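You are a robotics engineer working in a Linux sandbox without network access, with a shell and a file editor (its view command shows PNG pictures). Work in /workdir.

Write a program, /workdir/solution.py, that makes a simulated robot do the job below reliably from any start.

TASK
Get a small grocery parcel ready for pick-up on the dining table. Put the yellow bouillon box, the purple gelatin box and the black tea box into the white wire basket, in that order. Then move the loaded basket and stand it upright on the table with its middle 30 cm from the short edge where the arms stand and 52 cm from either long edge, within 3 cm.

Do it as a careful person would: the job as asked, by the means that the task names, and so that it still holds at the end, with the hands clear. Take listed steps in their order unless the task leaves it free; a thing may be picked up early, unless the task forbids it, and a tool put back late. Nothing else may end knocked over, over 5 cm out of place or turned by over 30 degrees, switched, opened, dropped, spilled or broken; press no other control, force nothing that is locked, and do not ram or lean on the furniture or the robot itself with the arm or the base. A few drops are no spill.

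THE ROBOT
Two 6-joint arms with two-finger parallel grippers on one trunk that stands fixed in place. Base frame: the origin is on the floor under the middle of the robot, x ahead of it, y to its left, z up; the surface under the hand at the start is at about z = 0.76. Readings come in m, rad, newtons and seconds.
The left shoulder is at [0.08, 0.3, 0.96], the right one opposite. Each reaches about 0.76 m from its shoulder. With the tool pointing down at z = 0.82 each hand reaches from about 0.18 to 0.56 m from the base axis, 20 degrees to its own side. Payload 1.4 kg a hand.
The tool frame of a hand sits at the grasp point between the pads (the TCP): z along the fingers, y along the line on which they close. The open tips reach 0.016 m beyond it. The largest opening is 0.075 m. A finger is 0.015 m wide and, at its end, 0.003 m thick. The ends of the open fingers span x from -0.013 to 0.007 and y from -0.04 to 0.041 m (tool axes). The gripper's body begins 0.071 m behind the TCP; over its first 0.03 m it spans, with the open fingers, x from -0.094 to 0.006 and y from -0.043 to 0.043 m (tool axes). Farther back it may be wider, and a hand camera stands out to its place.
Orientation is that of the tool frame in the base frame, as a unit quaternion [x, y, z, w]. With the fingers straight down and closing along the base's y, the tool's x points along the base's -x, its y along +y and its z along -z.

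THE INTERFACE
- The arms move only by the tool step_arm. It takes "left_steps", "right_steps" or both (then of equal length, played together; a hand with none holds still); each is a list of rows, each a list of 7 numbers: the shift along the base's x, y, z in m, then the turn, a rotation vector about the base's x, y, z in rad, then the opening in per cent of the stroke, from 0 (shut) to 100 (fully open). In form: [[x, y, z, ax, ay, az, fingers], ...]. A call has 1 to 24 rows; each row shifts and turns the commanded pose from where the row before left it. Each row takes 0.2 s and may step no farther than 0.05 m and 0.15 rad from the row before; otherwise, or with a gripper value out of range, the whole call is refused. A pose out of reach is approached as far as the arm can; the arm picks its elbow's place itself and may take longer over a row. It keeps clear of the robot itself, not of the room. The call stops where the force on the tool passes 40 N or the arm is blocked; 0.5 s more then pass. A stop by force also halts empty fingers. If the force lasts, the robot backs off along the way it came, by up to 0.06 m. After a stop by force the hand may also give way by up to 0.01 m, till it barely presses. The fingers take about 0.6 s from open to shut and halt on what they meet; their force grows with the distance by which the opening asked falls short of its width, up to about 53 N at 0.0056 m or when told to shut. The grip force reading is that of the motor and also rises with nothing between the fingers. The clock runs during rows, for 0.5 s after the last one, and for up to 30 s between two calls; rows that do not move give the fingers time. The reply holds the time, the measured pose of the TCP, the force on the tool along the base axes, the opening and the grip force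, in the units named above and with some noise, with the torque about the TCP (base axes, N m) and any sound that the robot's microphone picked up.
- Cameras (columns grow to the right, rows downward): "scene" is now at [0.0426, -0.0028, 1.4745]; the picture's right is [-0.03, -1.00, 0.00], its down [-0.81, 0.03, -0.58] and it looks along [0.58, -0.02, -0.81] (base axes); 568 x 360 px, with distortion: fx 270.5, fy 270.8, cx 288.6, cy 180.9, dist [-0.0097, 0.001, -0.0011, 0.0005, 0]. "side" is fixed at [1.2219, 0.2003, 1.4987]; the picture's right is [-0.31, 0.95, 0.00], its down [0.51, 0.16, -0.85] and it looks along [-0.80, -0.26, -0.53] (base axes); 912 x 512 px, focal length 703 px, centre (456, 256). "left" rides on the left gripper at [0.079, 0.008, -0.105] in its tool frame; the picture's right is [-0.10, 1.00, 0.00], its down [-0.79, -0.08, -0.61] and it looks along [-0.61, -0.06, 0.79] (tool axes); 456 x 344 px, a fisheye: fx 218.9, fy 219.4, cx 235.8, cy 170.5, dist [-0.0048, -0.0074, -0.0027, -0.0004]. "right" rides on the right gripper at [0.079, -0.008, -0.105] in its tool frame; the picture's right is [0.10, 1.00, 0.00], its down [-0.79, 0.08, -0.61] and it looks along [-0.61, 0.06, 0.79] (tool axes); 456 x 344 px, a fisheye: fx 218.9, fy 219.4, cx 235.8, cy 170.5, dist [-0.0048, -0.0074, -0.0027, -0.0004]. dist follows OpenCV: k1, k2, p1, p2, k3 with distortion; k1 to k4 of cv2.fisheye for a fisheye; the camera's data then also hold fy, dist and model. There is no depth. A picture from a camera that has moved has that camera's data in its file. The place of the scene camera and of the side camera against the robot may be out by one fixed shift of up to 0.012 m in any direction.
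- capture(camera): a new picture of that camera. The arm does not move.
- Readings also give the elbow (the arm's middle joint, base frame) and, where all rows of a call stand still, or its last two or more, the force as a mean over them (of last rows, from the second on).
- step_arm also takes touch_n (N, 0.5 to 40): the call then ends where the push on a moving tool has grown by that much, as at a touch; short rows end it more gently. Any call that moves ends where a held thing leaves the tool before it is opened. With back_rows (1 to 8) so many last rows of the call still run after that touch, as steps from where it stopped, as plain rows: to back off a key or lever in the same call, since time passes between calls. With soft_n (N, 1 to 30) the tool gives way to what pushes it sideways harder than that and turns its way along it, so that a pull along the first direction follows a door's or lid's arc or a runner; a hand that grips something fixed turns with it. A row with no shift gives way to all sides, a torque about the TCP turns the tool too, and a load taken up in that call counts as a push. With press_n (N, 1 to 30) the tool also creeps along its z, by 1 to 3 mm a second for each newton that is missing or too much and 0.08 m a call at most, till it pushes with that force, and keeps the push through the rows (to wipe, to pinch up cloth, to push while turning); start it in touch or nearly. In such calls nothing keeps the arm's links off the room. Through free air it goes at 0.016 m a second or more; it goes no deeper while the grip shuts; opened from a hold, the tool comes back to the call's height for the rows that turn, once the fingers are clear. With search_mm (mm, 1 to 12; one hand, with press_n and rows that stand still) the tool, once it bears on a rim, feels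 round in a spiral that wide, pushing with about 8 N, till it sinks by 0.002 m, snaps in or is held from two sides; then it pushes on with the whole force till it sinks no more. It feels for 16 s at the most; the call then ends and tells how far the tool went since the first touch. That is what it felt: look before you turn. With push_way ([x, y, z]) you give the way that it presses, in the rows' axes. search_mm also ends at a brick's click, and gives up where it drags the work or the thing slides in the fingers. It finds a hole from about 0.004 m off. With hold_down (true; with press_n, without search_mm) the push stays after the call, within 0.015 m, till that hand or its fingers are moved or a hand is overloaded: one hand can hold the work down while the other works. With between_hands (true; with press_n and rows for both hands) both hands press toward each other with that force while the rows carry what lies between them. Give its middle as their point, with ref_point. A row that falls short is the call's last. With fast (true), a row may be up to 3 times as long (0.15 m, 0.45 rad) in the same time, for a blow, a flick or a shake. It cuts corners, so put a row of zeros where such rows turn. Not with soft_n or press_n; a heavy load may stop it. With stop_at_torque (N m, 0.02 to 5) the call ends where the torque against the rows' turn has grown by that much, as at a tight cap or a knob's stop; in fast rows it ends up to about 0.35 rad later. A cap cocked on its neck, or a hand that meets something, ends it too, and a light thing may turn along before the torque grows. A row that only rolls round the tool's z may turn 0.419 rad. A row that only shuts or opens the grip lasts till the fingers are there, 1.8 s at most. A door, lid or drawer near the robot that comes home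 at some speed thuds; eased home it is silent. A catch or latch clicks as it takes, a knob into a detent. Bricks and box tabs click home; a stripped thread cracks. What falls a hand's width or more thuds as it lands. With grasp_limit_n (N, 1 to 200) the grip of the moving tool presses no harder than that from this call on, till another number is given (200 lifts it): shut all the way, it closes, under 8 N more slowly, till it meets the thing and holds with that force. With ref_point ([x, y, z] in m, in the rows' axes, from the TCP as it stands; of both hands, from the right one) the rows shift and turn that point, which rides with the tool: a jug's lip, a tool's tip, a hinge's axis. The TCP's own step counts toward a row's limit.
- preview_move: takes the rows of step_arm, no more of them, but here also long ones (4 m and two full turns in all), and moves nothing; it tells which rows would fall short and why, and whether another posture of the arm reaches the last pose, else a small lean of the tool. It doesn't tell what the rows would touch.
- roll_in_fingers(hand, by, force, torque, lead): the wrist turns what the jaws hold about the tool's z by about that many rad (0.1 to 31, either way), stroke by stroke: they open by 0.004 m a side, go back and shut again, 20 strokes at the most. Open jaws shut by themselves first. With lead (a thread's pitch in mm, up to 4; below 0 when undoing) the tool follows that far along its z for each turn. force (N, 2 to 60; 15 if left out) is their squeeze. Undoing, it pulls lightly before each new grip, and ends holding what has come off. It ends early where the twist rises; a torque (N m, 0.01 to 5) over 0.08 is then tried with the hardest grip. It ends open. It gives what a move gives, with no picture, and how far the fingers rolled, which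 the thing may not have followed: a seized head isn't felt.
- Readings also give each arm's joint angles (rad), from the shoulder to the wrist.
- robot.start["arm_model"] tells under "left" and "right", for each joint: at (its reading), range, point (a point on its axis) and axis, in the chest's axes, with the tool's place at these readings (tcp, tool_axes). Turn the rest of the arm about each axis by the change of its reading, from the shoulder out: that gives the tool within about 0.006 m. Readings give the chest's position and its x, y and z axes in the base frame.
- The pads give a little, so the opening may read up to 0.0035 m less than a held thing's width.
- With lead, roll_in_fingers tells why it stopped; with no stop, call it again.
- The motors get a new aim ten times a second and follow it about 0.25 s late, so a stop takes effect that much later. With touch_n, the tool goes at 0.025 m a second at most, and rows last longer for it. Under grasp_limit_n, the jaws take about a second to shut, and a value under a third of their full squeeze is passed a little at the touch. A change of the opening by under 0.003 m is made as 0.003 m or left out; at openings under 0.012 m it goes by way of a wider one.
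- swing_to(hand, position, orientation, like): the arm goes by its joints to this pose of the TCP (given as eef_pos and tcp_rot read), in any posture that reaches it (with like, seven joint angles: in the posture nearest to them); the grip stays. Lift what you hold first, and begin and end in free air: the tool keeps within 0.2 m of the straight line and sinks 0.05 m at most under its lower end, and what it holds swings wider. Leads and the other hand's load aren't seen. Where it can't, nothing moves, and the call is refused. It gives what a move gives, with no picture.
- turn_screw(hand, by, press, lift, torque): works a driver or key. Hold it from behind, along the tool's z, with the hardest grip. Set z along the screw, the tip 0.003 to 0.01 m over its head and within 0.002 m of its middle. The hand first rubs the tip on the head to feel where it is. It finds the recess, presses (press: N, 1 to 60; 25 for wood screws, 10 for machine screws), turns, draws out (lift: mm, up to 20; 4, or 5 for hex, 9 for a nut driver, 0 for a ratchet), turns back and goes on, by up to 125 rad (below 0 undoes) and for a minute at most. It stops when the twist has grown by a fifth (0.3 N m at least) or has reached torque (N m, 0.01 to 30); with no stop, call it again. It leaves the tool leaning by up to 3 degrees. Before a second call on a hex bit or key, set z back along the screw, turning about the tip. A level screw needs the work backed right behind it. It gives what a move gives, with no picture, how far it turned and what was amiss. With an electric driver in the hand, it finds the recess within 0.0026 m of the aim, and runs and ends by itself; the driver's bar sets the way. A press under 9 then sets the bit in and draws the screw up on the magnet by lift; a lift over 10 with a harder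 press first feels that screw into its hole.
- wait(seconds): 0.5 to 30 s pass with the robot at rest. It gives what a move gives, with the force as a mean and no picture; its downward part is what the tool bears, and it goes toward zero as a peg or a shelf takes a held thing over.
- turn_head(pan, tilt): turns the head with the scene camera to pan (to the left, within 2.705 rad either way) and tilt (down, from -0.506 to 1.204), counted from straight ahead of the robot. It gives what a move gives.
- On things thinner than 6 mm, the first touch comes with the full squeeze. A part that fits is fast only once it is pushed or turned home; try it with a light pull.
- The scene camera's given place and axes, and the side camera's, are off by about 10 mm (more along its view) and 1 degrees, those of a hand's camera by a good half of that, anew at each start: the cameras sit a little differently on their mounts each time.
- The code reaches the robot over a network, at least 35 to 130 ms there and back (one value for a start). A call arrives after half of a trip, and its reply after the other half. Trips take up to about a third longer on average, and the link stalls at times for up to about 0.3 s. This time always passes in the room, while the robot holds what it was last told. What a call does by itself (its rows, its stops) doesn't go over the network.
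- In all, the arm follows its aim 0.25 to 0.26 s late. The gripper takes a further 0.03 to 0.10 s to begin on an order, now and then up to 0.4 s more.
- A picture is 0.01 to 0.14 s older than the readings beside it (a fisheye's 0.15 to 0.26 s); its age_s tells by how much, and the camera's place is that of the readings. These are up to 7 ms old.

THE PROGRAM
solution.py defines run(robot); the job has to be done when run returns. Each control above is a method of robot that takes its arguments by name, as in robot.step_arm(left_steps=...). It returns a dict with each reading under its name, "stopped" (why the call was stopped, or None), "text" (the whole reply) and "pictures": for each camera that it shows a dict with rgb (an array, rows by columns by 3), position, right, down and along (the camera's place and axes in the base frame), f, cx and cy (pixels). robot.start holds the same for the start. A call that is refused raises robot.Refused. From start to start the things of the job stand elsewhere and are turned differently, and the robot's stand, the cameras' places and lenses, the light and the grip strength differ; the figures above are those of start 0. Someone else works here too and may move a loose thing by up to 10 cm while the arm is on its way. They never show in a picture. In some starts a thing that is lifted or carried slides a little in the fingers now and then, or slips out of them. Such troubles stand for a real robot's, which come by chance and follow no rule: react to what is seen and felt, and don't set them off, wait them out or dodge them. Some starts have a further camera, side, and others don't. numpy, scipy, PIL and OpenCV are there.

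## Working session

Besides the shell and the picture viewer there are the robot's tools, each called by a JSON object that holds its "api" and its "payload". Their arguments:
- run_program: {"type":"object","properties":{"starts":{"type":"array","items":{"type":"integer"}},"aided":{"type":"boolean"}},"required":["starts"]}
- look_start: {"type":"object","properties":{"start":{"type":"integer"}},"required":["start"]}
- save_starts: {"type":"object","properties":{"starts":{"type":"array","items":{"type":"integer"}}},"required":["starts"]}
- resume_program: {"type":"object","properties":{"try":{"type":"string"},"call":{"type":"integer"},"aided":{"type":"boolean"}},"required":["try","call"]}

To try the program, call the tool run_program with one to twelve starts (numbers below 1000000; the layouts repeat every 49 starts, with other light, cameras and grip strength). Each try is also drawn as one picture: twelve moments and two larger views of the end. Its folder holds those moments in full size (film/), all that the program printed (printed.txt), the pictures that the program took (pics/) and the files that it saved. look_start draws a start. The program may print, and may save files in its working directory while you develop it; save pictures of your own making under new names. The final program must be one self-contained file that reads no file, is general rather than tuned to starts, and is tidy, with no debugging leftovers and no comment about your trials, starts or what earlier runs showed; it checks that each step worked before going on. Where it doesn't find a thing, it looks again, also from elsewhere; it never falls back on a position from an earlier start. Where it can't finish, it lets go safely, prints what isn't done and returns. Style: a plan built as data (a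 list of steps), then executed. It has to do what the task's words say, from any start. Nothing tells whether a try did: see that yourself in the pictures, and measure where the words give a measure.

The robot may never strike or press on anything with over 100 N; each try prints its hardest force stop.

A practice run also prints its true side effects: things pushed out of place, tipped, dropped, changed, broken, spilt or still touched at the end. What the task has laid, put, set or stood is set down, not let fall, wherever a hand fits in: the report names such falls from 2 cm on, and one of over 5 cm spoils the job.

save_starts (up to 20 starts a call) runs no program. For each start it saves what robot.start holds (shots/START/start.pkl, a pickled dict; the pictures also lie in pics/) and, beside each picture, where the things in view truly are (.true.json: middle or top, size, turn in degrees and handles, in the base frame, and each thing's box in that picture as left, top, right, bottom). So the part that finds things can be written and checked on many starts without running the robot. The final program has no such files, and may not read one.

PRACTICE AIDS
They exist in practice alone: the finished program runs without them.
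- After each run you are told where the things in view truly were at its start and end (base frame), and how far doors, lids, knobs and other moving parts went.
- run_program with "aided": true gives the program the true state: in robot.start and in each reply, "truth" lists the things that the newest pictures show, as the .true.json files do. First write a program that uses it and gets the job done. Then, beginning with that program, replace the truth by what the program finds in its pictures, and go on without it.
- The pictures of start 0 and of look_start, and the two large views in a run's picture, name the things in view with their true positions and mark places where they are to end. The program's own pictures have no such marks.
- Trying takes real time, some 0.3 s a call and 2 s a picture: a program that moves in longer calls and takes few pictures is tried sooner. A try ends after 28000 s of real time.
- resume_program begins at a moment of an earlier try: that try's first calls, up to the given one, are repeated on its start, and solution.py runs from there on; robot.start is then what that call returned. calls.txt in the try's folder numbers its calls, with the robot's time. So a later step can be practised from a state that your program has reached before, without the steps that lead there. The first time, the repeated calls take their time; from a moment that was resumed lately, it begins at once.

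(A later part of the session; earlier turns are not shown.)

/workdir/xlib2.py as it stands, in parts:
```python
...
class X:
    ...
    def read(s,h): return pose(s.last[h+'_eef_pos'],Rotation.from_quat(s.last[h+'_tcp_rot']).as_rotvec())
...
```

```bash
cd /workdir && ls && wc -l src/*.py && cat build.sh && cat dog.py
```

```text
aid1.py
aid2.py
bp.npy
build.sh
build_aid.sh
build_core.sh
cmd.py
common.py
core.py
dog.py
draw.py
ds.py
e1.py
e1_full.py
e2.py
e3.py
e4.py
e5.py
e6.py
ev1.py
ev2.py
fing.pkl
fitbasket.py
fitbasket2.py
fiterr.py
fiterr2.py
fithand.py
hand.pkl
j1.py
j2.py
kin.py
m1.py
mk_ds.py
mock.py
mont.py
n1.py
ov.py
ov2.py
p1.py
p2.py
p3.py
pics
pv.py
runs
shots
solution.py
spy.py
src
start0
summ.py
t1.py
t10.py
t11.py
t12.py
t13.py
t14.py
t15.py
t16.py
t17.py
t18.py
t19.py
t2.py
t20.py
t21.py
t3.py
t30.py
t31.py
t32.py
t33.py
t4.py
t5.py
t6.py
t7.py
t8.py
t9.py
tex.pkl
v
vis.py
xlib.py
xlib2.py
  181 src/a_geometry.py
  262 src/b_camera.py
  164 src/c_boxes.py
   32 src/c_table.py
  128 src/c_xcal.py
  202 src/d_space.py
  343 src/e_plans.py
  141 src/f_rig.py
  113 src/g_world.py
  432 src/h_job.py
 1998 total
cd /workdir; cat src/a_geometry.py src/b_camera.py src/c_boxes.py src/c_table.py src/c_xcal.py src/d_space.py src/e_plans.py src/f_rig.py src/g_world.py src/h_job.py > core.py
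if [ "$1" = final ]; then cp core.py solution.py; else cat core.py spy.py dog.py > solution.py; fi
import os as _os, sys as _sys, threading as _th, time as _time
def _watch(cpu=900, wall=3000):
    t0=_time.monotonic()
    while _time.process_time()<cpu and _time.monotonic()-t0<wall: _th.Event().wait(2)
    print('WATCHDOG',_time.process_time(),_time.monotonic()-t0,flush=True)
    import ctypes
    ctypes.pythonapi.PyThreadState_SetAsyncExc(ctypes.c_ulong(_MAIN),ctypes.py_object(KeyboardInterrupt))
    _th.Event().wait(20); _os._exit(3)
_run=run
def run(robot):
    global _MAIN
    _MAIN=_th.get_ident()
    _th.Thread(target=_watch,daemon=True).start()
    return _run(robot)
```

```bash
cd /workdir && cat src/h_job.py
```

```text
# ---------------------------------------------------------------------------- the job

BOX_GRIP, HANDLE_GRIP = 16, 30
RAISED_Z, TOUCH_DOWN = 0.965, 0.008
# Points on the table at which to look for what has not been found.
LOOKOUTS = lattice([0.45, 0.65], [0.0, -0.3, 0.3], [TABLE_Z])


def nearer_hand(point):
    return min(SIDE, key=lambda hand: norm(point - ARM_BASE[hand]))


@dataclass
class Load:
    """A box in a hand (tool frame), the error of its pose as the hand's camera makes it out, and its ways."""
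    hand: str
    name: str
    box: Box
    bias: np.ndarray
    origin: np.ndarray
    spot: np.ndarray
    tries: int = 0


class Job:
    """The actions that the plan's steps name. Each returns True once it has seen that its goal holds."""

    def __init__(self, robot):
        self.rig = Rig(robot)
        self.world = World(self.rig)
        self.arms = list(self.rig.arms.values())
        self.views, self.detours, self.shifts, self.load = [], [], 0, None

    # Getting about

    def route(self, hand, joints, space, load):
        rig = self.rig
        if not within_limits(joints, 0.01):
            raise Trouble(f"a pose is out of the {hand} arm's reach")
        gap = rig.opening[hand] if load is None else rig.gap(hand)
        for _ in range(3):
            route = rig.arms[hand].route(space, rig.aim[hand], joints, gap, load)
            if route is not None:
                return route
        raise Trouble(f"there is no free way for the {hand} arm")

    def go(self, hand, joints):
        self.rig.travel(hand, self.route(hand, joints, self.world.space(), None))

    def approach(self, hand, tool, all_is_well, load=None):
        """Take a hand to a true pose, checking shortly before it and there; False if a check fails."""
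        arm = self.rig.arms[hand]
        route = self.route(hand, arm.joints(tool), self.world.space(), load)
        way = np.vstack([np.linspace(start, end, 20) for start, end in zip([self.rig.aim[hand], *route], route)])
        far = np.flatnonzero(norm(arm.tool(way)[:, :3, 3] - tool[:3, 3]) > 0.11)
        if len(far):
            leg = far[-1] // 20
            self.rig.travel(hand, [*route[:leg], way[far[-1]]])
            route = route[leg:]
            if not all_is_well(False):
                return False
        self.rig.travel(hand, route, 0.02)
        self.rig.trim([hand])
        return all_is_well(True)

    def park(self, hands=SIDE):
        for hand in hands:
            if norm(self.rig.aim[hand] - PARKED) > 0.01:
                self.go(hand, PARKED)
            if hand in self.rig.halted:
                self.rig.regain_command(hand)
                self.rig.travel(hand, [PARKED])

    def look_at(self, point):
        """Look at a point with the nearer hand's camera, from a new place above everything on the table."""
        hand = nearer_hand(point)
        arm = self.rig.arms[hand]
        self.park(set(SIDE) - {hand})
        options = viewpoints(arm, self.world.space(), point)
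        if not len(options):
            raise Trouble("a place cannot be looked at from close by")
        stale = norm((arm.tool(options.joints) - self.rig.tool(hand))[:, :3, 3]) < 0.12
        options = options.costing(0.7 * norm(options.joints - HOME_JOINTS) + 3 * stale + RNG.random(len(options)))
        self.go(hand, options.ranked().joints[0])
        return self.world.look(hand)

    # Learning the scene

    def clear_view(self):
        rig = self.rig
        rig.glide({hand: shifted(rig.tool(hand), max(RAISED_Z - rig.tool(hand)[2, 3], 0) * UP) for hand in SIDE}, 0.03)
        for hand in SIDE:
            rig.travel(hand, [PARKED], 0.04)
        return max(map(rig.miss, SIDE)) < 0.03

    def find_basket(self):
        rig = self.rig
        if rig.calibration.relocate(rig.picture("scene")):
            return True
        rig.calibration.move_basket(flat_pose(*HANDY_PLACE, 0), 0.2, 1.0)
        return any(rig.calibration.relocate(self.look_at(point)[0]) for point in LOOKOUTS)

    def calibrate(self, hand):
        """Look at the basket from postures that differ widely; it must not have moved meanwhile."""
        rig, calibration = self.rig, self.rig.calibration
        self.park()
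        self.world.look("scene")
        before, views, seen = calibration.snapshot(), [], 0
        joints = viewpoints(rig.arms[hand], self.world.space(), self.world.basket[:3, 3] + 0.08 * UP).joints
        tools = rig.arms[hand].tool(joints)
        joints, chosen = joints[(tools[:, 2, 3] > 1.0) & (np.abs(tools[:, 1, 3]) < 0.45)], [PARKED]
        for _ in range(7):
            chosen.append(joints[norm(joints[:, None] - np.array(chosen)).min(1).argmax()])
        for _ in chosen[1:]:
            rig.travel(hand, [chosen.pop(1 + norm(chosen[1:] - rig.aim[hand]).argmin())], 0.04)
            views.append(rig.picture(hand))
            seen += calibration.track(views[-1])
        rig.travel(hand, [PARKED], 0.04)
        if seen < 4 or not calibration.track(rig.picture("scene")):
            calibration.restore(before)
            raise Trouble("the basket was not seen in the same place throughout")
        calibration.learn_fingers(views)
        self.views += views
        return True

    def find_table(self):
        for view in self.views:
            view.pose = self.rig.calibration.camera(view)
        table = find_table([self.world.look("scene")[0], *self.views], self.world.basket)
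        if table is None:
            self.views += [self.look_at(point)[0] for point in LOOKOUTS[1:3]]
            return False
        self.world.table = table
        return True

    def locate(self, name):
        """See a box from close by where it is believed to be, or else search for it and see it there."""
        world, lookouts = self.world, list(LOOKOUTS)
        for look in range(len(LOOKOUTS) + 6):
            if name not in world.boxes and not lookouts:
                break
            view = self.look_at(world.boxes[name].middle if name in world.boxes else lookouts.pop(0))[0]
            if world.confirm(view, name):
                return
            if look % 2:
                world.forget(name)
            world.search(view, name)
        raise Trouble(f"the {name} is nowhere to be seen")

    def survey(self):
        """With the arms out of the way, bring the places of the basket and the boxes up to date."""
        world = self.world
        self.park()
        view, basket_seen = world.look("scene")
        if not basket_seen and not self.look_at(world.basket[:3, 3] + 0.08 * UP)[1]:
            raise Trouble("the basket is not to be seen")
        seen = {name for name in CARTONS if world.confirm(view, name)}
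        for name in CARTONS:
            if name not in seen:
                world.search(view, name)
                self.locate(name)

    # Packing

    def pack(self, name):
        """Do the most useful thing toward having a box in the basket."""
        world = self.world
        if self.load:
            return self.set_down(self.new_way())
        self.survey()
        if name in world.packed:
            return True
        self.locate(name)
        waiting = [name, *(other for other in world.loose if other != name)]
        box = world.boxes[name]
        ways = plan_transfers(self.arms, world.space(*waiting), [world.boxes[each] for each in waiting],
                              DETOUR_COST + 5 * self.detours.count(name))
        if not len(ways) or ways.cost[0] > 4 + 2 * len(waiting) + 3 * self.shifts:
            space = world.space(*world.packed)
            carry = plan_carry(self.arms, space, handier_places(space, box))
            if carry:
                self.shifts += 1
                return self.carry(*carry)
        if len(ways):
            self.detours += [name] * int(ways.detour[0])
            return self.transfer(name, ways[0])
        options = [drags(arm, world.space(name), box) for arm in self.arms]
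        number = np.argmin([each.cost.min(initial=np.inf) for each in options])
        if not len(options[number]):
            raise Trouble("it can be neither taken nor drawn nearer")
        return self.drag(self.arms[number].hand, name, options[number][0])

    def reach_for(self, hand, name, tool):
        """Bring a hand to a pose planned over a box. The box's small shift and turn since then."""
        world = self.world
        box, basket = world.boxes[name], world.basket

        def unmoved(there):
            world.look("scene")
            view = world.look(hand)[0]
            if (there or world.in_sight(view, name)) and not world.confirm(view, name, CLOSELY):
                return False
            return box.offset(world.boxes[name].pose) < 0.015 and stride(basket, world.basket) < 0.012

        self.park(set(SIDE) - {hand})
        if not self.approach(hand, tool, unmoved):
            raise Trouble("things are not seen where they were")
        return world.boxes[name].pose @ inv(box.pose)

    def transfer(self, name, way):
        """Pick a box up and set it down at its spot."""
        rig, world, hand = self.rig, self.world, self.arms[way.arm].hand
        spot = inv(world.basket) @ way.spot
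        rig.fingers([hand], way.gap)
        pick = self.reach_for(hand, name, shifted(way.pick, STANDOFF * UP)) @ way.pick
        rig.glide({hand: shifted(pick, STANDOFF * UP)})
        rig.trim([hand])
        rig.glide({hand: pick})
        rig.trim([hand])
        if rig.miss(hand) > 0.007:
            raise Trouble("the fingers did not get down beside it")
        rig.fingers([hand], 0.0, grasp_limit_n=BOX_GRIP)
        if abs(rig.gap(hand) - way.width) > 0.006:
            raise Trouble("the fingers did not close on it")
        box = world.boxes[name]
        self.load = Load(hand, name, replace(box, pose=inv(way.hold)), np.eye(4), box.pose, spot)
        world.forget(name)
        world.handled.add(name)
        self.load.bias = way.hold @ self.seen_in_hand()
        rig.glide({hand: shifted(pick, STANDOFF * UP)})
        return self.sits_still() and self.set_down(way)

    def seen_in_hand(self):
        """The held box's pose in the tool's frame, as the hand's camera shows it or else as it was."""
        load, tool = self.load, self.rig.tool(self.load.hand)
        view = self.world.look(load.hand)[0]
        found = self.world.sight(view, load.name, replace(load.box, pose=tool @ load.box.pose), IN_HAND)
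        return load.box.pose if found is None else inv(tool) @ found @ inv(load.bias)

    def sits_still(self):
        """Whether the held box is still where it was in the fingers."""
        load = self.load
        if not self.holds_box():
            raise Trouble("it has slipped out of the fingers")
        found = self.seen_in_hand()
        slid = load.box.offset(found) > 0.008
        if slid:
            load.box = replace(load.box, pose=found)
        return not slid

    def holds_box(self):
        return self.load is not None and self.rig.gap(self.load.hand) > self.load.box.size[1] - 0.008

    def new_way(self):
        """A way to set the held box down near its spot or, when that keeps failing, where it came from."""
        load = self.load
        load.tries += 1
        wanted = self.world.basket @ load.spot if load.tries < 6 else load.origin
        ways = new_puts(self.rig.arms[load.hand], self.world.space(), load.box, wanted)
        if not len(ways):
            raise Trouble("there is no place to set it down")
        return ways[0]

    def set_down(self, way):
        """Set the held box down, unless it slides or the basket moves on the way."""
        rig, world, load = self.rig, self.world, self.load
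        basket, hand = world.basket, load.hand

        def as_planned(_):
            world.look("scene")
            return self.sits_still() and stride(basket, world.basket) < 0.007

        if not self.approach(hand, shifted(way.put, STANDOFF * UP), as_planned, load.box):
            return False
        rig.glide({hand: shifted(way.put, TOUCH_DOWN * UP)})
        rig.lower([hand], 0.05)
        rig.fingers([hand], release_gap(way.width))
        self.load = None
        world.rest(load.name, load.box.stance, way.spot)
        rig.glide({hand: shifted(way.put, STANDOFF * UP)})
        world.confirm(world.look(hand)[0], load.name, CLOSELY)
        return False

    def drag(self, hand, name, way):
        """Draw a box along the table stroke by stroke, for as long as the fingertips are seen to be behind it."""
        rig, world = self.rig, self.world
        rig.fingers([hand], 0.0, grasp_limit_n=BOX_GRIP)
        above, start, *_, end, _ = self.reach_for(hand, name, way.tools[0]) @ way.tools
        rig.glide({hand: above})
        rig.trim([hand])
        rig.glide({hand: start}, 0.006)
        for tool in between(start, end, int(stride(start, end) / 0.02) + 2)[1:]:
            box, before = world.boxes[name], rig.tool(hand)
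            rig.glide({hand: tool}, 0.005)
            world.rest(name, box.stance, shifted(box.pose, 0.7 * (rig.tool(hand) - before)[:3, 3]))
            seen, box = world.confirm(world.look(hand)[0], name), world.boxes[name]
            x, y, _ = np.abs(coordinates(box.pose, place(rig.tool(hand), FINGERTIP[None])))
            if not seen or outside(x - box.size[0] / 2, y - box.size[1] / 2) < -0.006:
                break
        rig.glide({hand: shifted(rig.aimed_tool(hand), (above - start)[:3, 3])})
        rig.fingers([hand], MAX_GAP / 2)

    # Moving the basket

    def deliver(self):
        world = self.world
        if not all(self.pack(name) for name in CARTONS if name not in world.packed):
            return False
        self.survey()
        if world.loose:
            return False
        if norm((world.basket - world.table)[:2, 3]) < 0.014:
            return True
        space = world.space(*world.packed)
        carry = plan_carry(self.arms, space, pick_up_places(space))
        if not carry:
            raise Trouble("its handles are out of reach")
        return self.carry(*carry)

    def carry(self, target, grips):
        """Carry the basket by both handles, low over the table, and stand it down."""
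        rig, world = self.rig, self.world
        start, back = world.basket, pose((0, 0, -HANDLE_STANDOFF))

        def holding(basket):
            return {hand: basket @ grips[hand].hold for hand in SIDE}

        def unmoved(_):
            seen = [world.look(camera)[1] for camera in ("scene", hand)]
            return any(seen) and stride(start, world.basket) < 0.012

        self.park()
        rig.fingers(SIDE, HANDLE_GAP)
        for hand, tool in holding(start).items():
            if not self.approach(hand, tool @ back, unmoved):
                raise Trouble("the basket is not seen where it was")
        start = world.basket
        rig.glide({hand: tool @ back for hand, tool in holding(start).items()})
        rig.glide(holding(start))
        rig.trim(SIDE)
        rig.fingers(SIDE, 0.0, grasp_limit_n=HANDLE_GRIP)
        if not all(0.003 < rig.gap(hand) < 0.016 for hand in SIDE):
            raise Trouble("the fingers did not close on the handles")
        path = basket_path(start, target, int(stride(start, target) / 0.01) + 2)
        rig.glide(holding(path[0]), 0.005)
        rig.trim(SIDE, 0.004)
        rig.trace(holding(path))
        rig.trim(SIDE, 0.004)
        rig.glide(holding(shifted(target, TOUCH_DOWN / 2 * UP)), 0.004)
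        rig.lower(SIDE, 0.05)
        rig.fingers(SIDE, HANDLE_GAP)
        rig.calibration.move_basket(target, 0.008, 0.02)
        rig.glide({hand: tool @ back for hand, tool in holding(target).items()})
        world.look("scene")

    # Ending

    def withdraw(self):
        self.park()
        return max(map(self.rig.miss, SIDE)) < 0.03

    def let_go(self):
        """Stand down what the hands still hold, open them and draw them back from it."""
        rig, load, self.load = self.rig, self.load, None
        if load:
            self.world.rest(load.name, load.box.stance, rig.tool(load.hand) @ load.box.pose)
        shut = [hand for hand in SIDE if rig.opening[hand] == 0]
        holding = [hand for hand in shut if rig.gap(hand) > 0.003]
        if holding:
            with contextlib.suppress(Trouble):
                rig.lower(holding, 0.3)
        for hand in shut:
            rig.fingers([hand], max(release_gap(rig.gap(hand)), HANDLE_GAP))
        for hand in shut:
            rig.glide({hand: rig.tool(hand) @ pose((0, 0, -0.035))})
        return True

    def recover(self):
        """After a trouble, let go of all but a box that is still well held, and see where the basket is."""
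        with contextlib.suppress(Trouble):
            if not self.holds_box():
                self.let_go()
        self.world.look("scene")


@dataclass
class Step:
    """A goal, and the action of the job that is repeated until the goal is seen to hold."""
    goal: str
    action: Callable
    arguments: tuple = ()
    attempts: int = 3


HANDS_CLEAR = Step("the hands clear", Job.withdraw)
PLAN = [
    Step("the arms out of the way", Job.clear_view),
    Step("the basket found", Job.find_basket),
    *(Step(f"the {hand} arm calibrated", Job.calibrate, (hand,)) for hand in SIDE),
    Step("the table's edges found", Job.find_table),
    *(Step(f"the {name} in the basket", Job.pack, (name,), 20) for name in CARTONS),
    Step("the loaded basket at the pick-up place", Job.deliver, (), 10),
    HANDS_CLEAR,
]
GIVING_UP = [Step("nothing held", Job.let_go), HANDS_CLEAR]


def perform(job, step):
    """Work at a step until its goal holds; False if the attempts run out first."""
    for _ in range(step.attempts):
        try:
            if step.action(job, *step.arguments):
                return True
        except (Trouble, job.rig.robot.Refused) as trouble:
            print(f"{step.goal}: {trouble}")
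            job.recover()
    return False


def run(robot):
    job, steps = Job(robot), list(PLAN)
    try:
        while steps and perform(job, steps[0]):
            steps.pop(0)
    finally:
        if steps:
            for step in GIVING_UP:
                perform(job, step)
            print("Not done:", "; ".join(step.goal for step in steps[:-1] or steps))
    if not steps:
        print("Done: the three boxes are in the basket, and it stands at the pick-up place.")
```

```bash
cd /workdir && sh build.sh && python3 -c "import ast;ast.parse(open('solution.py').read())" && cat src/e_plans.py
```

```text
# ---------------------------------------------------------------------------- planning

STANDOFF = 0.045
FINGER_PLAY = 0.0045
DETOUR_COST = 3.5
HANDY_PLACE = np.array([0.45, 0.0])
HOOK_PRESS = 0.016
# The tip of the shut fingers, and the ways in which their four edges run back from it (tool frame).
FINGERTIP = np.array([0.003, 0.0, 0.016])
FINGER_RUNS = lattice([0.0, -0.9], [-0.2, 0.2], [-1.0])
HANDLE_GAP, HANDLE_STANDOFF, CARRY_HEIGHT = 0.04, 0.045, 0.022
CAMERA_AT, CAMERA_WAY = np.array([0.079, 0.0, -0.105]), np.array([-0.35, 0.0, 0.937])


class Options:
    """Arrays with one row for each option, among them its cost, which are sifted together."""

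    def __init__(self, **columns):
        self.__dict__.update(columns)

    def __len__(self):
        return np.size(self.cost)

    def __add__(self, other):
        return Options(**{name: np.concatenate([column, getattr(other, name)]) for name, column in vars(self).items()})

    def __getitem__(self, rows):
        return Options(**{name: column[rows] for name, column in vars(self).items()})

    def costing(self, extra, **columns):
        """The same options with a further cost and further columns."""
        return Options(**{**vars(self), **columns, "cost": self.cost + extra})

    def ranked(self):
        """The feasible options, the cheapest first."""
        return self[np.argsort(self.cost)[:np.isfinite(self.cost).sum()]]

    def sifted(self, extra_cost, enough):
        """Ranked after adding a cost that is slow to reckon, for only as many options as needed."""
        options, done = self.ranked()[:8000], 0
        while done < len(options) and np.isfinite(options.cost[:done]).sum() < enough:
            options.cost[done:done + 800] += extra_cost(options[done:done + 800])
            done += 800
        return options[:done].ranked()

    def varied(self, keys):
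        """Of ranked options, the first for each row of keys."""
        return self[np.sort(np.unique(np.round(keys), axis=0, return_index=True)[1])]

    def drawn(self, count):
        """Random options, the cheap ones more often."""
        chance = np.cumsum(1 / (2 + self.cost - self.cost.min(initial=np.inf)) ** 2)
        return self[np.searchsorted(chance, RNG.random(count) * chance.max(initial=0))]


def barred(condition):
    return np.where(condition, np.inf, 0.0)


def tightness(room):
    """The cost of passing with this much room."""
    return 3 * (np.maximum(ROOMY - room, 0) / (ROOMY - SAFE)) ** 2 + barred(~(room > SAFE))


def reach_cost(arm, tools):
    """The cost of a series of tool poses (first axis): infinite out of reach, high near its limits."""
    joints = arm.joints(tools)
    return sum(np.where(within_limits(joints, margin).all(0), 0.0, penalty)
               for margin, penalty in ((0.04, np.inf), (0.06, 0.5), (0.09, 0.3)))


def room_cost(space, tools, gap):
    """The cost of how little room the gripper has at a series of tool poses (first axis)."""
    centres, radii = gripper_spheres(gap)
    return tightness((space.distance(place(tools, centres)) - radii).min((0, 2)))


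def descent(tools):
    """The straight way down to tool poses."""
    return np.stack([shifted(tools, rise * UP) for rise in (STANDOFF, 0)])


def release_gap(width):
    return np.minimum(width + 0.016, MAX_GAP)


def viewpoints(arm, space, target):
    """Raised postures from which the hand's camera sees a point, the near and well-aimed first."""
    joints = RNG.uniform([-0.9, -0.6, 0.6, 0.0, 0.6, -1.7], [1.3, 1.1, 2.4, 1.45, 2.5, 1.7], (60000, 6))
    tools = arm.tool(joints)
    sight = target - place(tools, CAMERA_AT[None])[:, 0]
    aim = (sight * (tools[:, :3, :3] @ CAMERA_WAY)).sum(1) / norm(sight)
    astray = (tools[:, 0, 3] < 0.25) | (tools[:, 1, 3] * SIDE[arm.hand] < -0.07) | (tools[:, 2, 3] < 0.96)
    options = Options(joints=joints, cost=10 * norm(sight) + 10 * (1 - aim) + barred(astray | (aim < 0.92)))
    return options.sifted(lambda part: barred(~arm.is_raised(part.joints, MAX_GAP) | (
        arm.clearance(space, part.joints, MAX_GAP) < 1.5 * ROOMY)), 1000)


def holds(size, count, square=False):
    """Ways to hold a resting box from above across its width (y), as tool poses in its frame.

    A thin box may also be approached askew; the closing fingers then turn it square.
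    """
    length, width, height = size
    count *= width < MAX_GAP - 2 * FINGER_PLAY
    tilt = np.radians(RNG.uniform(-30, 64, count))
    along = RNG.uniform(-1, 0.6, count) * max(length / 2 - 0.02, 0)
    depth = np.minimum(RNG.uniform(0.01, 0.024, count), height - 0.016 - SAFE - 0.002)
    play = RNG.uniform(0.016, 0.03, count)
    askew = RNG.uniform(-1, 1, (count, 3)) * np.radians([24, 0, 35]) * (RNG.random((count, 3)) < 0.4)
    askew *= width < 0.04 and not square
    at = flat_pose(0, 0, np.pi * RNG.integers(0, 2, count), 0) @ flat_pose(along, 0, 0, height / 2 - depth)
    down = tool_pose((0, 0, 0), 0.0, tilt)
    cost = (along / 0.025) ** 2 + 80 * (0.024 - depth) + 0.5 * tilt ** 2 + 4 * norm(askew) + 40 * (0.03 - play)
    return Options(hold=at @ down, approach=at @ pose(turn=askew) @ down, width=np.full(count, width), cost=cost,
                   gap=np.minimum(width + play + 0.05 * norm(askew), MAX_GAP))


def picks(arm, space, box, options):
    """Those of the holds that the arm can take on a box, or each on a box of its own."""
    pick = box.pose @ options.approach
    options = options.costing(reach_cost(arm, descent(pick)), pick=pick).ranked()
    centres, radii = gripper_spheres(options.gap)
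    play = (Block(np.eye(4), box.size).distance(place(options.approach, centres)) - radii).min(-1)
    return options.costing(room_cost(space, descent(options.pick), options.gap) + barred(play < FINGER_PLAY)).ranked()


def puts(arm, space, options, spots, count=30000):
    """Pairs of one of the holds and one of the spots at which the arm can set the box down."""
    options, spots = (each.drawn(count if len(options) and len(spots) else 0) for each in (options, spots))
    put = spots.pose @ options.hold
    options = options.costing(spots.cost + reach_cost(arm, descent(put)), spot=spots.pose, put=put).ranked()
    return options.costing(room_cost(space, options.put[None], release_gap(options.width))).ranked()


def basket_spots(space, size, also=np.zeros((0, 4, 4))):
    """Where a box can stand in the basket."""
    x, y, yaw = RNG.uniform([-0.06, -0.14, -np.pi], [0.06, 0.14, np.pi], (15000, 3)).T
    spots = np.vstack([space.basket @ flat_pose(x, y, yaw, BASKET_FLOOR + size[2] / 2), also])
    footprint = Block(spots, size).footprint()
    room = np.minimum(-beyond_wall(space.basket, footprint), space.beside(footprint)).min(-1)
    return Options(pose=spots, cost=tightness(room - 0.002)).ranked()


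def elbow_room(space, block):
    """How far boxes that stand on the table are from its edges and from the other things."""
    footprint = block.footprint()
    room = np.minimum(beyond_wall(space.basket, footprint), space.beside(footprint))
    return np.minimum(room, space.on_table(footprint)).min(-1)


def table_spots(space, size):
    """Where a box can stand on the table."""
    x, y, yaw = RNG.uniform([0.25, -0.55, -np.pi], [0.7, 0.55, np.pi], (8000, 3)).T
    spots = flat_pose(x, y, yaw, TABLE_Z + size[2] / 2)
    return Options(pose=spots, cost=tightness(elbow_room(space, Block(spots, size)) / 2)).ranked()


def ways_in(arms, space, box, detour_cost):
    """Varied ways to set a box into the basket: from where it stands, or after a detour for a new hold."""
    spots, ways = basket_spots(space, box.size), []
    for number, arm in enumerate(arms):
        anywhere = holds(box.size, 3000, square=True)
        for detour, options in enumerate([picks(arm, space, box, holds(box.size, 8000)),
                                          anywhere.costing(detour_cost, pick=anywhere.hold)]):
            found = puts(arm, space, options, spots)
            ways.append(found.costing(0, arm=np.full(len(found), number), detour=np.full(len(found), bool(detour))))
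    ways = sum(ways[1:], ways[0]).ranked()
    heading = np.arctan2(ways.put[:, 0, 1], ways.put[:, 1, 1])
    return ways.varied(np.c_[ways.spot[:, :2, 3] / 0.02, heading / 0.5, ways.detour])[:450]


def crowding(earlier, earlier_size, later, later_size):
    """For each pair of ways in, the cost of how near the later box and its gripper come to the earlier box."""
    centres, radii = gripper_spheres(release_gap(later.width))
    points = np.concatenate([place(later.put, centres), Block(later.spot, later_size).footprint()], 1)
    radii = np.r_[radii, np.zeros(points.shape[1] - len(radii))]
    rows = [(Block(spot, earlier_size).distance(points) - radii).min(-1) for spot in earlier.spot]
    return np.minimum(tightness(np.reshape(rows, (len(earlier), len(later))) - 0.002), 30)


def leaving_room(ways, sizes):
    """The first box's ways in, ranked by what the up to two later boxes will cost after them as well."""
    later = [(options, size) for options, size in zip(ways[1:], sizes[1:]) if len(options)]
    costs = [options.cost + crowding(ways[0], sizes[0], options, size) for options, size in later]
    if len(later) == 2:
        between = crowding(*later[0], *later[1])
        costs = [np.reshape([first + (between + second).min(1) for first, second in zip(*costs)], costs[0].shape)]
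    return ways[0].costing(costs[0].min(1) if costs else 0).ranked()


def detours(arms, space, box, wanted):
    """Ways to stand a box on the table such that one of the wanted holds can be taken on it there."""
    stages, ways = table_spots(space, box.size), []
    if len(stages):
        stages, wanted = stages.drawn(12000), wanted.drawn(12000)
        wanted = wanted.costing(stages.cost - wanted.cost.min(), pose=stages.pose)
        stages = [picks(arm, space, Block(each.pose, box.size), each)
                  for number, arm in enumerate(arms) for each in [wanted[wanted.arm == number]]]
        stages = sum(stages[1:], stages[0])
    for number, arm in enumerate(arms):
        found = puts(arm, space, picks(arm, space, box, holds(box.size, 8000)), stages)
        ways.append(found.costing(0, arm=np.full(len(found), number), detour=np.full(len(found), True)))
    return sum(ways[1:], ways[0]).ranked()


def plan_transfers(arms, space, boxes, detour_cost):
    """Ranked picks and puts that take the first of the boxes into the basket, or a step nearer to it."""
    ways = [ways_in(arms, space.plus(*(other for other in boxes if other is not box)), box,
                    detour_cost if box is boxes[0] else DETOUR_COST) for box in boxes]
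    ways = leaving_room(ways, [box.size for box in boxes])
    direct = ways[~ways.detour]
    if len(ways) and ways.detour[0]:
        return detours(arms, space.plus(*boxes[1:]), boxes[0], ways[ways.detour][:10])[:5] + direct
    return direct


def new_puts(arm, space, load, wanted):
    """Ways to set down a held box as near as may be to a wanted spot: in the basket, or failing that on the table."""
    spots = basket_spots(space, load.size, scattered(wanted, [0.008, 0.008, 0, 0, 0, 0.08], 1000))
    spots = spots + table_spots(space, load.size).costing(30)
    turn = np.abs(wrap(yaw_of(spots.pose) - yaw_of(wanted)))
    spots = spots.costing(60 * norm((spots.pose - wanted)[:, :2, 3]) + 2 * np.minimum(turn, 1))
    lean = np.linspace(-0.25, 0.25, 11)
    options = Options(hold=pose(turn=lean[:, None] * [0, 1, 0]) @ inv(load.pose), cost=12 * np.abs(lean),
                      width=np.full(len(lean), load.size[1]))
    return (puts(arm, space, options, spots.ranked()[:400], 4000) + puts(arm, space, options, spots)).ranked()


def awkwardness(arm, space, box):
    """How far boxes on the table are from lying where the arm can easily take them."""
    out = box.middle[..., :2] - ARM_BASE[arm.hand][:2]
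    in_line = np.abs((out * box.pose[..., :2, 0]).sum(-1)) / norm(out)
    beyond = norm(out) - 0.45 - 0.22 * in_line
    return np.maximum(beyond, 0.2 * beyond) + np.maximum(0.06 - elbow_room(space, box), 0)


def hooks(arm, box, count):
    """Poses of the shut fingers that lie over an edge of a box's top like a ramp, and draw it without tipping it."""
    quarter = RNG.integers(0, 4, count)
    along, over, heading, tilt, roll = RNG.uniform(
        [-1, 0.008, -0.5, 0.6, -1.9], [1, 0.018, 0.5, 1.2, 1.9], (count, 5)).T
    deep, wide = box.size[quarter % 2], box.size[1 - quarter % 2]
    edge = box.pose @ flat_pose(0, 0, quarter * np.pi / 2, 0) @ flat_pose(
        deep / 2, along * (wide / 2 - 0.02), 0, box.size[2] / 2)
    out = box.middle - ARM_BASE[arm.hand]
    aslant = wrap(np.arctan2(out[1], out[0]) + heading - yaw_of(edge))
    runs = place(tool_pose((0, 0, 0), aslant, tilt, roll), FINGER_RUNS)
    ramp = np.arctan2(runs[..., 2], -runs[..., 0]).min(-1)
    tip = over[:, None] * np.stack([np.ones(count), np.tan(aslant), -np.tan(ramp)], -1)
    unfit = (deep < 0.7 * box.size[2]) | (np.abs(aslant) > 0.95) | (np.abs(ramp - 0.6) > 0.33)
    return Options(edge=edge, hook=edge @ tool_pose(tip, aslant, tilt, roll) @ pose(-FINGERTIP),
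                   cost=30 * (ramp - 0.6) ** 2 - 250 * over + aslant ** 2 + 0.2 * roll ** 2 + barred(unfit)).ranked()


def drags(arm, space, box):
    """Ranked ways to draw a box along the table, so that it is easier to take."""
    options = hooks(arm, box, 200000)
    course, length = RNG.uniform([-0.5, 0.04], [0.5, 0.14], (len(options), 2)).T
    travel = np.linspace(0, 1, 4)[:, None, None] * -length[:, None] * flat_pose(
        0, 0, yaw_of(options.edge) + course)[:, :3, 0]
    lever = (options.edge[:, :3, 3] - box.middle) * [1, 1, 0]
    turn = 100 * np.cross(lever, travel)
    boxes = moved(box.pose, np.concatenate([travel - np.cross(turn, lever), turn], -1))
    pulling = np.array([shifted(options.hook, step - HOOK_PRESS * UP) for step in travel])
    tools = np.array([shifted(pulling[0], 1.5 * STANDOFF * UP), *pulling, shifted(pulling[-1], 1.5 * STANDOFF * UP)])
    after = Block(boxes[-1], box.size)
    gain = awkwardness(arm, space, box) - awkwardness(arm, space, after)
    options = options.costing(reach_cost(arm, tools) + course ** 2 - 40 * gain + barred(gain < 0.01),
                              tools=tools.swapaxes(0, 1), boxes=boxes.swapaxes(0, 1))

    def cost(part):
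        room = elbow_room(space, Block(part.boxes, box.size))
        centres, radii = gripper_spheres(0.0)
        fouls = (box.distance(place(part.hook, centres)) - radii)[:, centres[:, 2] < -0.04].min(-1) < SAFE
        rubs = room.min(1) < np.minimum(room[:, 0] - 0.001, ROOMY)
        return room_cost(space, part.tools.swapaxes(0, 1), 0.0) + tightness(room[:, -1]) + barred(rubs | fouls)

    return options.sifted(cost, 400)


def handle_holds(end, count):
    """Ways to pinch the handle at one end (1 or -1), as tool poses in the basket's frame."""
    along, lean, tilt = RNG.uniform([-0.03, 0.45, -1.25], [0.03, 0.95, 1.25], (count, 3)).T
    at = pose(np.stack([along, np.full(count, end * HANDLE_OUT), np.full(count, HANDLE_Z)], -1),
              -end * lean[:, None] * [1, 0, 0])
    hold = at @ tool_pose((0, 0, 0), np.pi * RNG.integers(0, 2, count), tilt) @ pose((0, 0, 0.004))
    return Options(hold=hold, cost=(along / 0.012) ** 2 + 8 * (lean - np.pi / 4) ** 2 + 0.3 * tilt ** 2)


def basket_path(start, end, count):
    """The basket's poses on a level, straight way at carrying height."""
    return shifted(between(start, end, count), CARRY_HEIGHT * UP)


def hindrance(baskets, box):
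    """How much a basket at these poses hinders: by standing far from the arms or in the way to a box."""
    base = min(ARM_BASE.values(), key=lambda base: norm(box.middle - base))
    way = box.middle + np.linspace(-0.25, 0.06, 8)[:, None] * (box.middle - base) / norm(box.middle - base)
    return (norm(baskets[..., :2, 3] - HANDY_PLACE) + 0.1 * np.abs(wrap(yaw_of(baskets), np.pi))
            + 3 * np.maximum(0.11 - beyond_wall(baskets, way).min(-1), 0))


def handier_places(space, box):
    """Places where the basket would hinder clearly less, away from the pick-up place."""
    x, y, turn = RNG.uniform([0.4, -0.3, -0.3], [0.62, 0.3, 0.3], (1500, 3)).T
    baskets = flat_pose(x, y, yaw_of(space.basket) + turn)
    gain = hindrance(space.basket, box) - hindrance(baskets, box)
    at_goal = norm((baskets - space.table)[:, :2, 3]) < 0.08
    return Options(pose=baskets, cost=-40 * gain + barred((gain < 0.07) | at_goal)).ranked()


def pick_up_places(space):
    """The basket at the pick-up place, turned as little as may be, or failing that part of the way there."""
    share, turn = lattice([1, 0.6, 0.3], np.radians(np.arange(-60, 61, 15))).T
    middle = space.basket[:2, 3] + share[:, None] * (space.table - space.basket)[:2, 3]
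    return Options(pose=flat_pose(*middle.T, yaw_of(space.basket) + turn), cost=np.abs(turn) + 40 * (1 - share)).ranked()


def plan_carry(arms, space, targets):
    """The cheapest of the targets that both hands can carry the basket to, with their holds; or None."""
    back, plans = pose((0, 0, -HANDLE_STANDOFF)), []
    for i in range(len(targets)):
        target, grips = targets.pose[i], {}
        baskets = np.array([space.basket, *basket_path(space.basket, target, 5), target])
        room = space.without_basket().beside(place(baskets, WIRE_POINTS)).min(-1)
        if room.min() < min(room[0] - 0.002, 2 * SAFE) or space.on_table(place(target, WIRE_POINTS)).min() < SAFE:
            continue
        for arm in arms:
            options = handle_holds(SIDE[arm.hand] * np.sign(space.basket[1, 1]), 1500)
            tools = baskets[:, None] @ options.hold
            tools = np.concatenate([tools[:1] @ back, tools, tools[-1:] @ back])
            options = options.costing(reach_cost(arm, tools), tools=tools.swapaxes(0, 1)).sifted(
                lambda part: room_cost(space.without_basket(), part.tools.swapaxes(0, 1), HANDLE_GAP)
                + room_cost(space, part.tools[None, :, 0], HANDLE_GAP), 1)
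            if len(options):
                grips[arm.hand] = options[0]
        if len(grips) == len(arms):
            plans.append((targets.cost[i] + sum(grip.cost for grip in grips.values()), target, grips))
        if len(plans) == 4:
            break
    return min(plans, key=lambda plan: plan[0])[1:] if plans else None
```

{"api": "run_program", "payload": {"starts": [6,7,9,14,41,24,13,35], "aided": true}}

```text
start 6: the program ran to its end; ended at 526 s after 303 calls; force stops 0; side effects: none; picture: runs/017_start6/film.png
truly, at the start (base frame, m): bouillon box middle [0.554, 0.115, 0.796], turned 60.0 degrees; chest basket top [0.515, -0.207, 0.766], turned 0.0 degrees; box of gelatin middle [0.501, -0.472, 0.797], turned 161.0 degrees; box of black tea middle [0.678, -0.378, 0.797], turned 105.0 degrees; freezer basket middle [0.515, -0.207, 0.845], turned 0.0 degrees; dining table top [1.41, -0.02, 0.76], turned -90.0 degrees
truly, at the end (base frame, m): bouillon box middle [0.744, -0.068, 0.778], turned -89.0 degrees; chest basket top [0.687, -0.013, 0.766], turned 1.0 degrees; box of gelatin middle [0.671, -0.066, 0.803], turned 100.0 degrees; box of black tea middle [0.686, 0.059, 0.803], turned -110.0 degrees; freezer basket middle [0.687, -0.013, 0.845], turned 1.0 degrees; dining table top [1.41, -0.02, 0.76], turned -90.0 degrees
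97   ! heard: thud
the bouillon box in the basket: stopped in row 6 (right hand): the held thing left the tool; the commanded pose is now the measured one
Done: the three boxes are in the basket, and it stands at the pick-up place.
303 table (0.689,-0.014,0.760,0) basket (0.685,-0.014,0.760,1) packed ['gel', 'tea', 'bou'] cpu 44

start 7: the program ran to its end; ended at 467 s after 285 calls; force stops 0; side effects: none; picture: runs/017_start7/film.png
truly, at the start (base frame, m): bouillon box middle [0.569, 0.4, 0.796], turned 124.0 degrees; chest basket top [0.482, -0.047, 0.766], turned 0.0 degrees; box of gelatin middle [0.524, -0.358, 0.797], turned 30.0 degrees; box of black tea middle [0.737, -0.205, 0.797], turned -107.0 degrees; freezer basket middle [0.482, -0.047, 0.845], turned 0.0 degrees
truly, at the end (base frame, m): bouillon box middle [0.715, 0.044, 0.802], turned -131.0 degrees; chest basket top [0.689, -0.072, 0.766], turned 4.0 degrees; box of gelatin middle [0.649, -0.02, 0.803], turned 126.0 degrees; box of black tea middle [0.713, -0.111, 0.803], turned -123.0 degrees; freezer basket middle [0.689, -0.072, 0.845], turned 4.0 degrees; dining table top [1.41, -0.07, 0.76], turned -90.0 degrees
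Done: the three boxes are in the basket, and it stands at the pick-up place.
285 table (0.693,-0.073,0.760,0) basket (0.690,-0.074,0.760,4) packed ['bou', 'tea', 'gel'] cpu 36

start 9: the program ran to its end; ended at 588 s after 376 calls; force stops 0; side effects: none; picture: runs/017_start9/film.png
truly, at the start (base frame, m): bouillon box middle [0.437, 0.442, 0.796], turned -158.0 degrees; chest basket top [0.5, 0.127, 0.766], turned 0.0 degrees; box of gelatin middle [0.574, -0.163, 0.797], turned -88.0 degrees; box of black tea middle [0.708, -0.039, 0.797], turned 112.0 degrees; freezer basket middle [0.5, 0.127, 0.845], turned 0.0 degrees
truly, at the end (base frame, m): bouillon box middle [0.616, 0.087, 0.802], turned 100.0 degrees; chest basket top [0.642, -0.025, 0.766], turned -4.0 degrees; box of gelatin middle [0.673, 0.013, 0.803], turned -125.0 degrees; box of black tea middle [0.653, -0.12, 0.803], turned -64.0 degrees; freezer basket middle [0.642, -0.024, 0.845], turned -4.0 degrees; dining table top [1.36, -0.02, 0.76], turned -90.0 degrees
Done: the three boxes are in the basket, and it stands at the pick-up place.
376 table (0.642,-0.021,0.760,0) basket (0.642,-0.025,0.760,-3) packed ['bou', 'gel', 'tea'] cpu 46

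start 14: the program ran to its end; ended at 497 s after 285 calls; force stops 0; side effects: none; picture: runs/017_start14/film.png
truly, at the start (base frame, m): bouillon box middle [0.52, 0.107, 0.796], turned -171.0 degrees; chest basket top [0.426, -0.169, 0.766], turned 0.0 degrees; box of gelatin middle [0.399, -0.46, 0.797], turned 96.0 degrees; box of black tea middle [0.682, -0.421, 0.797], turned -96.0 degrees; freezer basket middle [0.426, -0.169, 0.845], turned 0.0 degrees
truly, at the end (base frame, m): bouillon box middle [0.675, 0.07, 0.802], turned -91.0 degrees; chest basket top [0.643, -0.037, 0.766], turned 0.0 degrees; box of gelatin middle [0.675, -0.148, 0.803], turned -58.0 degrees; box of black tea middle [0.623, -0.005, 0.803], turned 105.0 degrees; freezer basket middle [0.643, -0.037, 0.845], turned 0.0 degrees; dining table top [1.36, -0.02, 0.76], turned -90.0 degrees
Done: the three boxes are in the basket, and it stands at the pick-up place.
285 table (0.642,-0.034,0.760,0) basket (0.643,-0.036,0.760,-0) packed ['bou', 'gel', 'tea'] cpu 39

start 41: the program ran to its end; ended at 499 s after 304 calls; force stops 0; side effects: none; picture: runs/017_start41/film.png
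truly, at the start (base frame, m): bouillon box middle [0.485, 0.169, 0.796], turned 49.0 degrees; chest basket top [0.579, -0.201, 0.766], turned 0.0 degrees; box of gelatin middle [0.432, -0.488, 0.797], turned 7.0 degrees; box of black tea middle [0.737, -0.403, 0.797], turned 94.0 degrees; freezer basket middle [0.579, -0.201, 0.845], turned 0.0 degrees
truly, at the end (base frame, m): bouillon box middle [0.719, 0.026, 0.802], turned 60.0 degrees; chest basket top [0.691, -0.021, 0.766], turned 0.0 degrees; box of gelatin middle [0.675, 0.083, 0.803], turned 83.0 degrees; box of black tea middle [0.701, -0.105, 0.803], turned 117.0 degrees; freezer basket middle [0.691, -0.021, 0.845], turned 0.0 degrees; dining table top [1.41, -0.02, 0.76], turned -90.0 degrees
Done: the three boxes are in the basket, and it stands at the pick-up place.
304 table (0.693,-0.018,0.760,-0) basket (0.692,-0.020,0.760,-0) packed ['tea', 'gel', 'bou'] cpu 40

start 24: the program ran to its end; ended at 445 s after 280 calls; force stops 0; side effects: none; picture: runs/017_start24/film.png
truly, at the start (base frame, m): bouillon box middle [0.42, 0.222, 0.796], turned 17.0 degrees; chest basket top [0.431, -0.184, 0.766], turned 0.0 degrees; box of gelatin middle [0.47, -0.464, 0.797], turned 108.0 degrees; box of black tea middle [0.676, -0.32, 0.797], turned -125.0 degrees; freezer basket middle [0.431, -0.184, 0.845], turned 0.0 degrees
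truly, at the end (base frame, m): bouillon box middle [0.629, -0.136, 0.802], turned -76.0 degrees; chest basket top [0.641, -0.024, 0.766], turned 0.0 degrees; box of gelatin middle [0.679, -0.059, 0.803], turned -48.0 degrees; box of black tea middle [0.651, 0.069, 0.803], turned -86.0 degrees; freezer basket middle [0.641, -0.024, 0.845], turned 0.0 degrees; dining table top [1.36, -0.02, 0.76], turned -90.0 degrees
the tea box in the basket: things are not seen where they were
Done: the three boxes are in the basket, and it stands at the pick-up place.
280 table (0.644,-0.019,0.760,-0) basket (0.643,-0.023,0.760,0) packed ['bou', 'gel', 'tea'] cpu 42

start 13: the program ran to its end; ended at 461 s after 287 calls; force stops 0; side effects: none; picture: runs/017_start13/film.png
truly, at the start (base frame, m): bouillon box middle [0.483, 0.328, 0.796], turned -58.0 degrees; chest basket top [0.48, 0.043, 0.766], turned 0.0 degrees; box of gelatin middle [0.512, -0.374, 0.797], turned -130.0 degrees; box of black tea middle [0.653, -0.372, 0.797], turned 102.0 degrees; freezer basket middle [0.48, 0.043, 0.845], turned 0.0 degrees; dining table top [1.41, 0.03, 0.76], turned -90.0 degrees
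truly, at the end (base frame, m): bouillon box middle [0.655, 0.129, 0.802], turned 114.0 degrees; chest basket top [0.692, 0.029, 0.766], turned 0.0 degrees; box of gelatin middle [0.727, 0.074, 0.803], turned -113.0 degrees; box of black tea middle [0.682, -0.045, 0.803], turned 112.0 degrees; freezer basket middle [0.692, 0.029, 0.845], turned 0.0 degrees; dining table top [1.41, 0.03, 0.76], turned -90.0 degrees
the bouillon box in the basket: stopped in row 2 (left hand): the held thing left the tool; the commanded pose is now the measured one
Done: the three boxes are in the basket, and it stands at the pick-up place.
287 table (0.694,0.027,0.760,-0) basket (0.692,0.028,0.760,0) packed ['bou', 'gel', 'tea'] cpu 49

start 35: the program ran to its end; ended at 612 s after 383 calls; force stops 0; side effects: none; picture: runs/017_start35/film.png
truly, at the start (base frame, m): bouillon box middle [0.41, 0.159, 0.796], turned -44.0 degrees; chest basket top [0.507, -0.181, 0.766], turned 0.0 degrees; box of gelatin middle [0.382, -0.458, 0.797], turned 62.0 degrees; box of black tea middle [0.597, -0.467, 0.797], turned 86.0 degrees; freezer basket middle [0.507, -0.181, 0.845], turned 0.0 degrees
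truly, at the end (base frame, m): bouillon box middle [0.608, -0.043, 0.802], turned -75.0 degrees; chest basket top [0.641, -0.024, 0.766], turned -5.0 degrees; box of gelatin middle [0.66, -0.138, 0.803], turned -99.0 degrees; box of black tea middle [0.652, 0.047, 0.803], turned -76.0 degrees; freezer basket middle [0.641, -0.024, 0.845], turned -5.0 degrees; dining table top [1.36, -0.02, 0.76], turned -90.0 degrees
the tea box in the basket: the way is out of reach
the tea box in the basket: the way is out of reach
the tea box in the basket: the way is out of reach
the tea box in the basket: the way is out of reach
the tea box in the basket: things are not seen where they were
the tea box in the basket: things are not seen where they were
the tea box in the basket: things are not seen where they were
Done: the three boxes are in the basket, and it stands at the pick-up place.
383 table (0.644,-0.026,0.760,-0) basket (0.643,-0.026,0.760,-5) packed ['bou', 'gel', 'tea'] cpu 55
```

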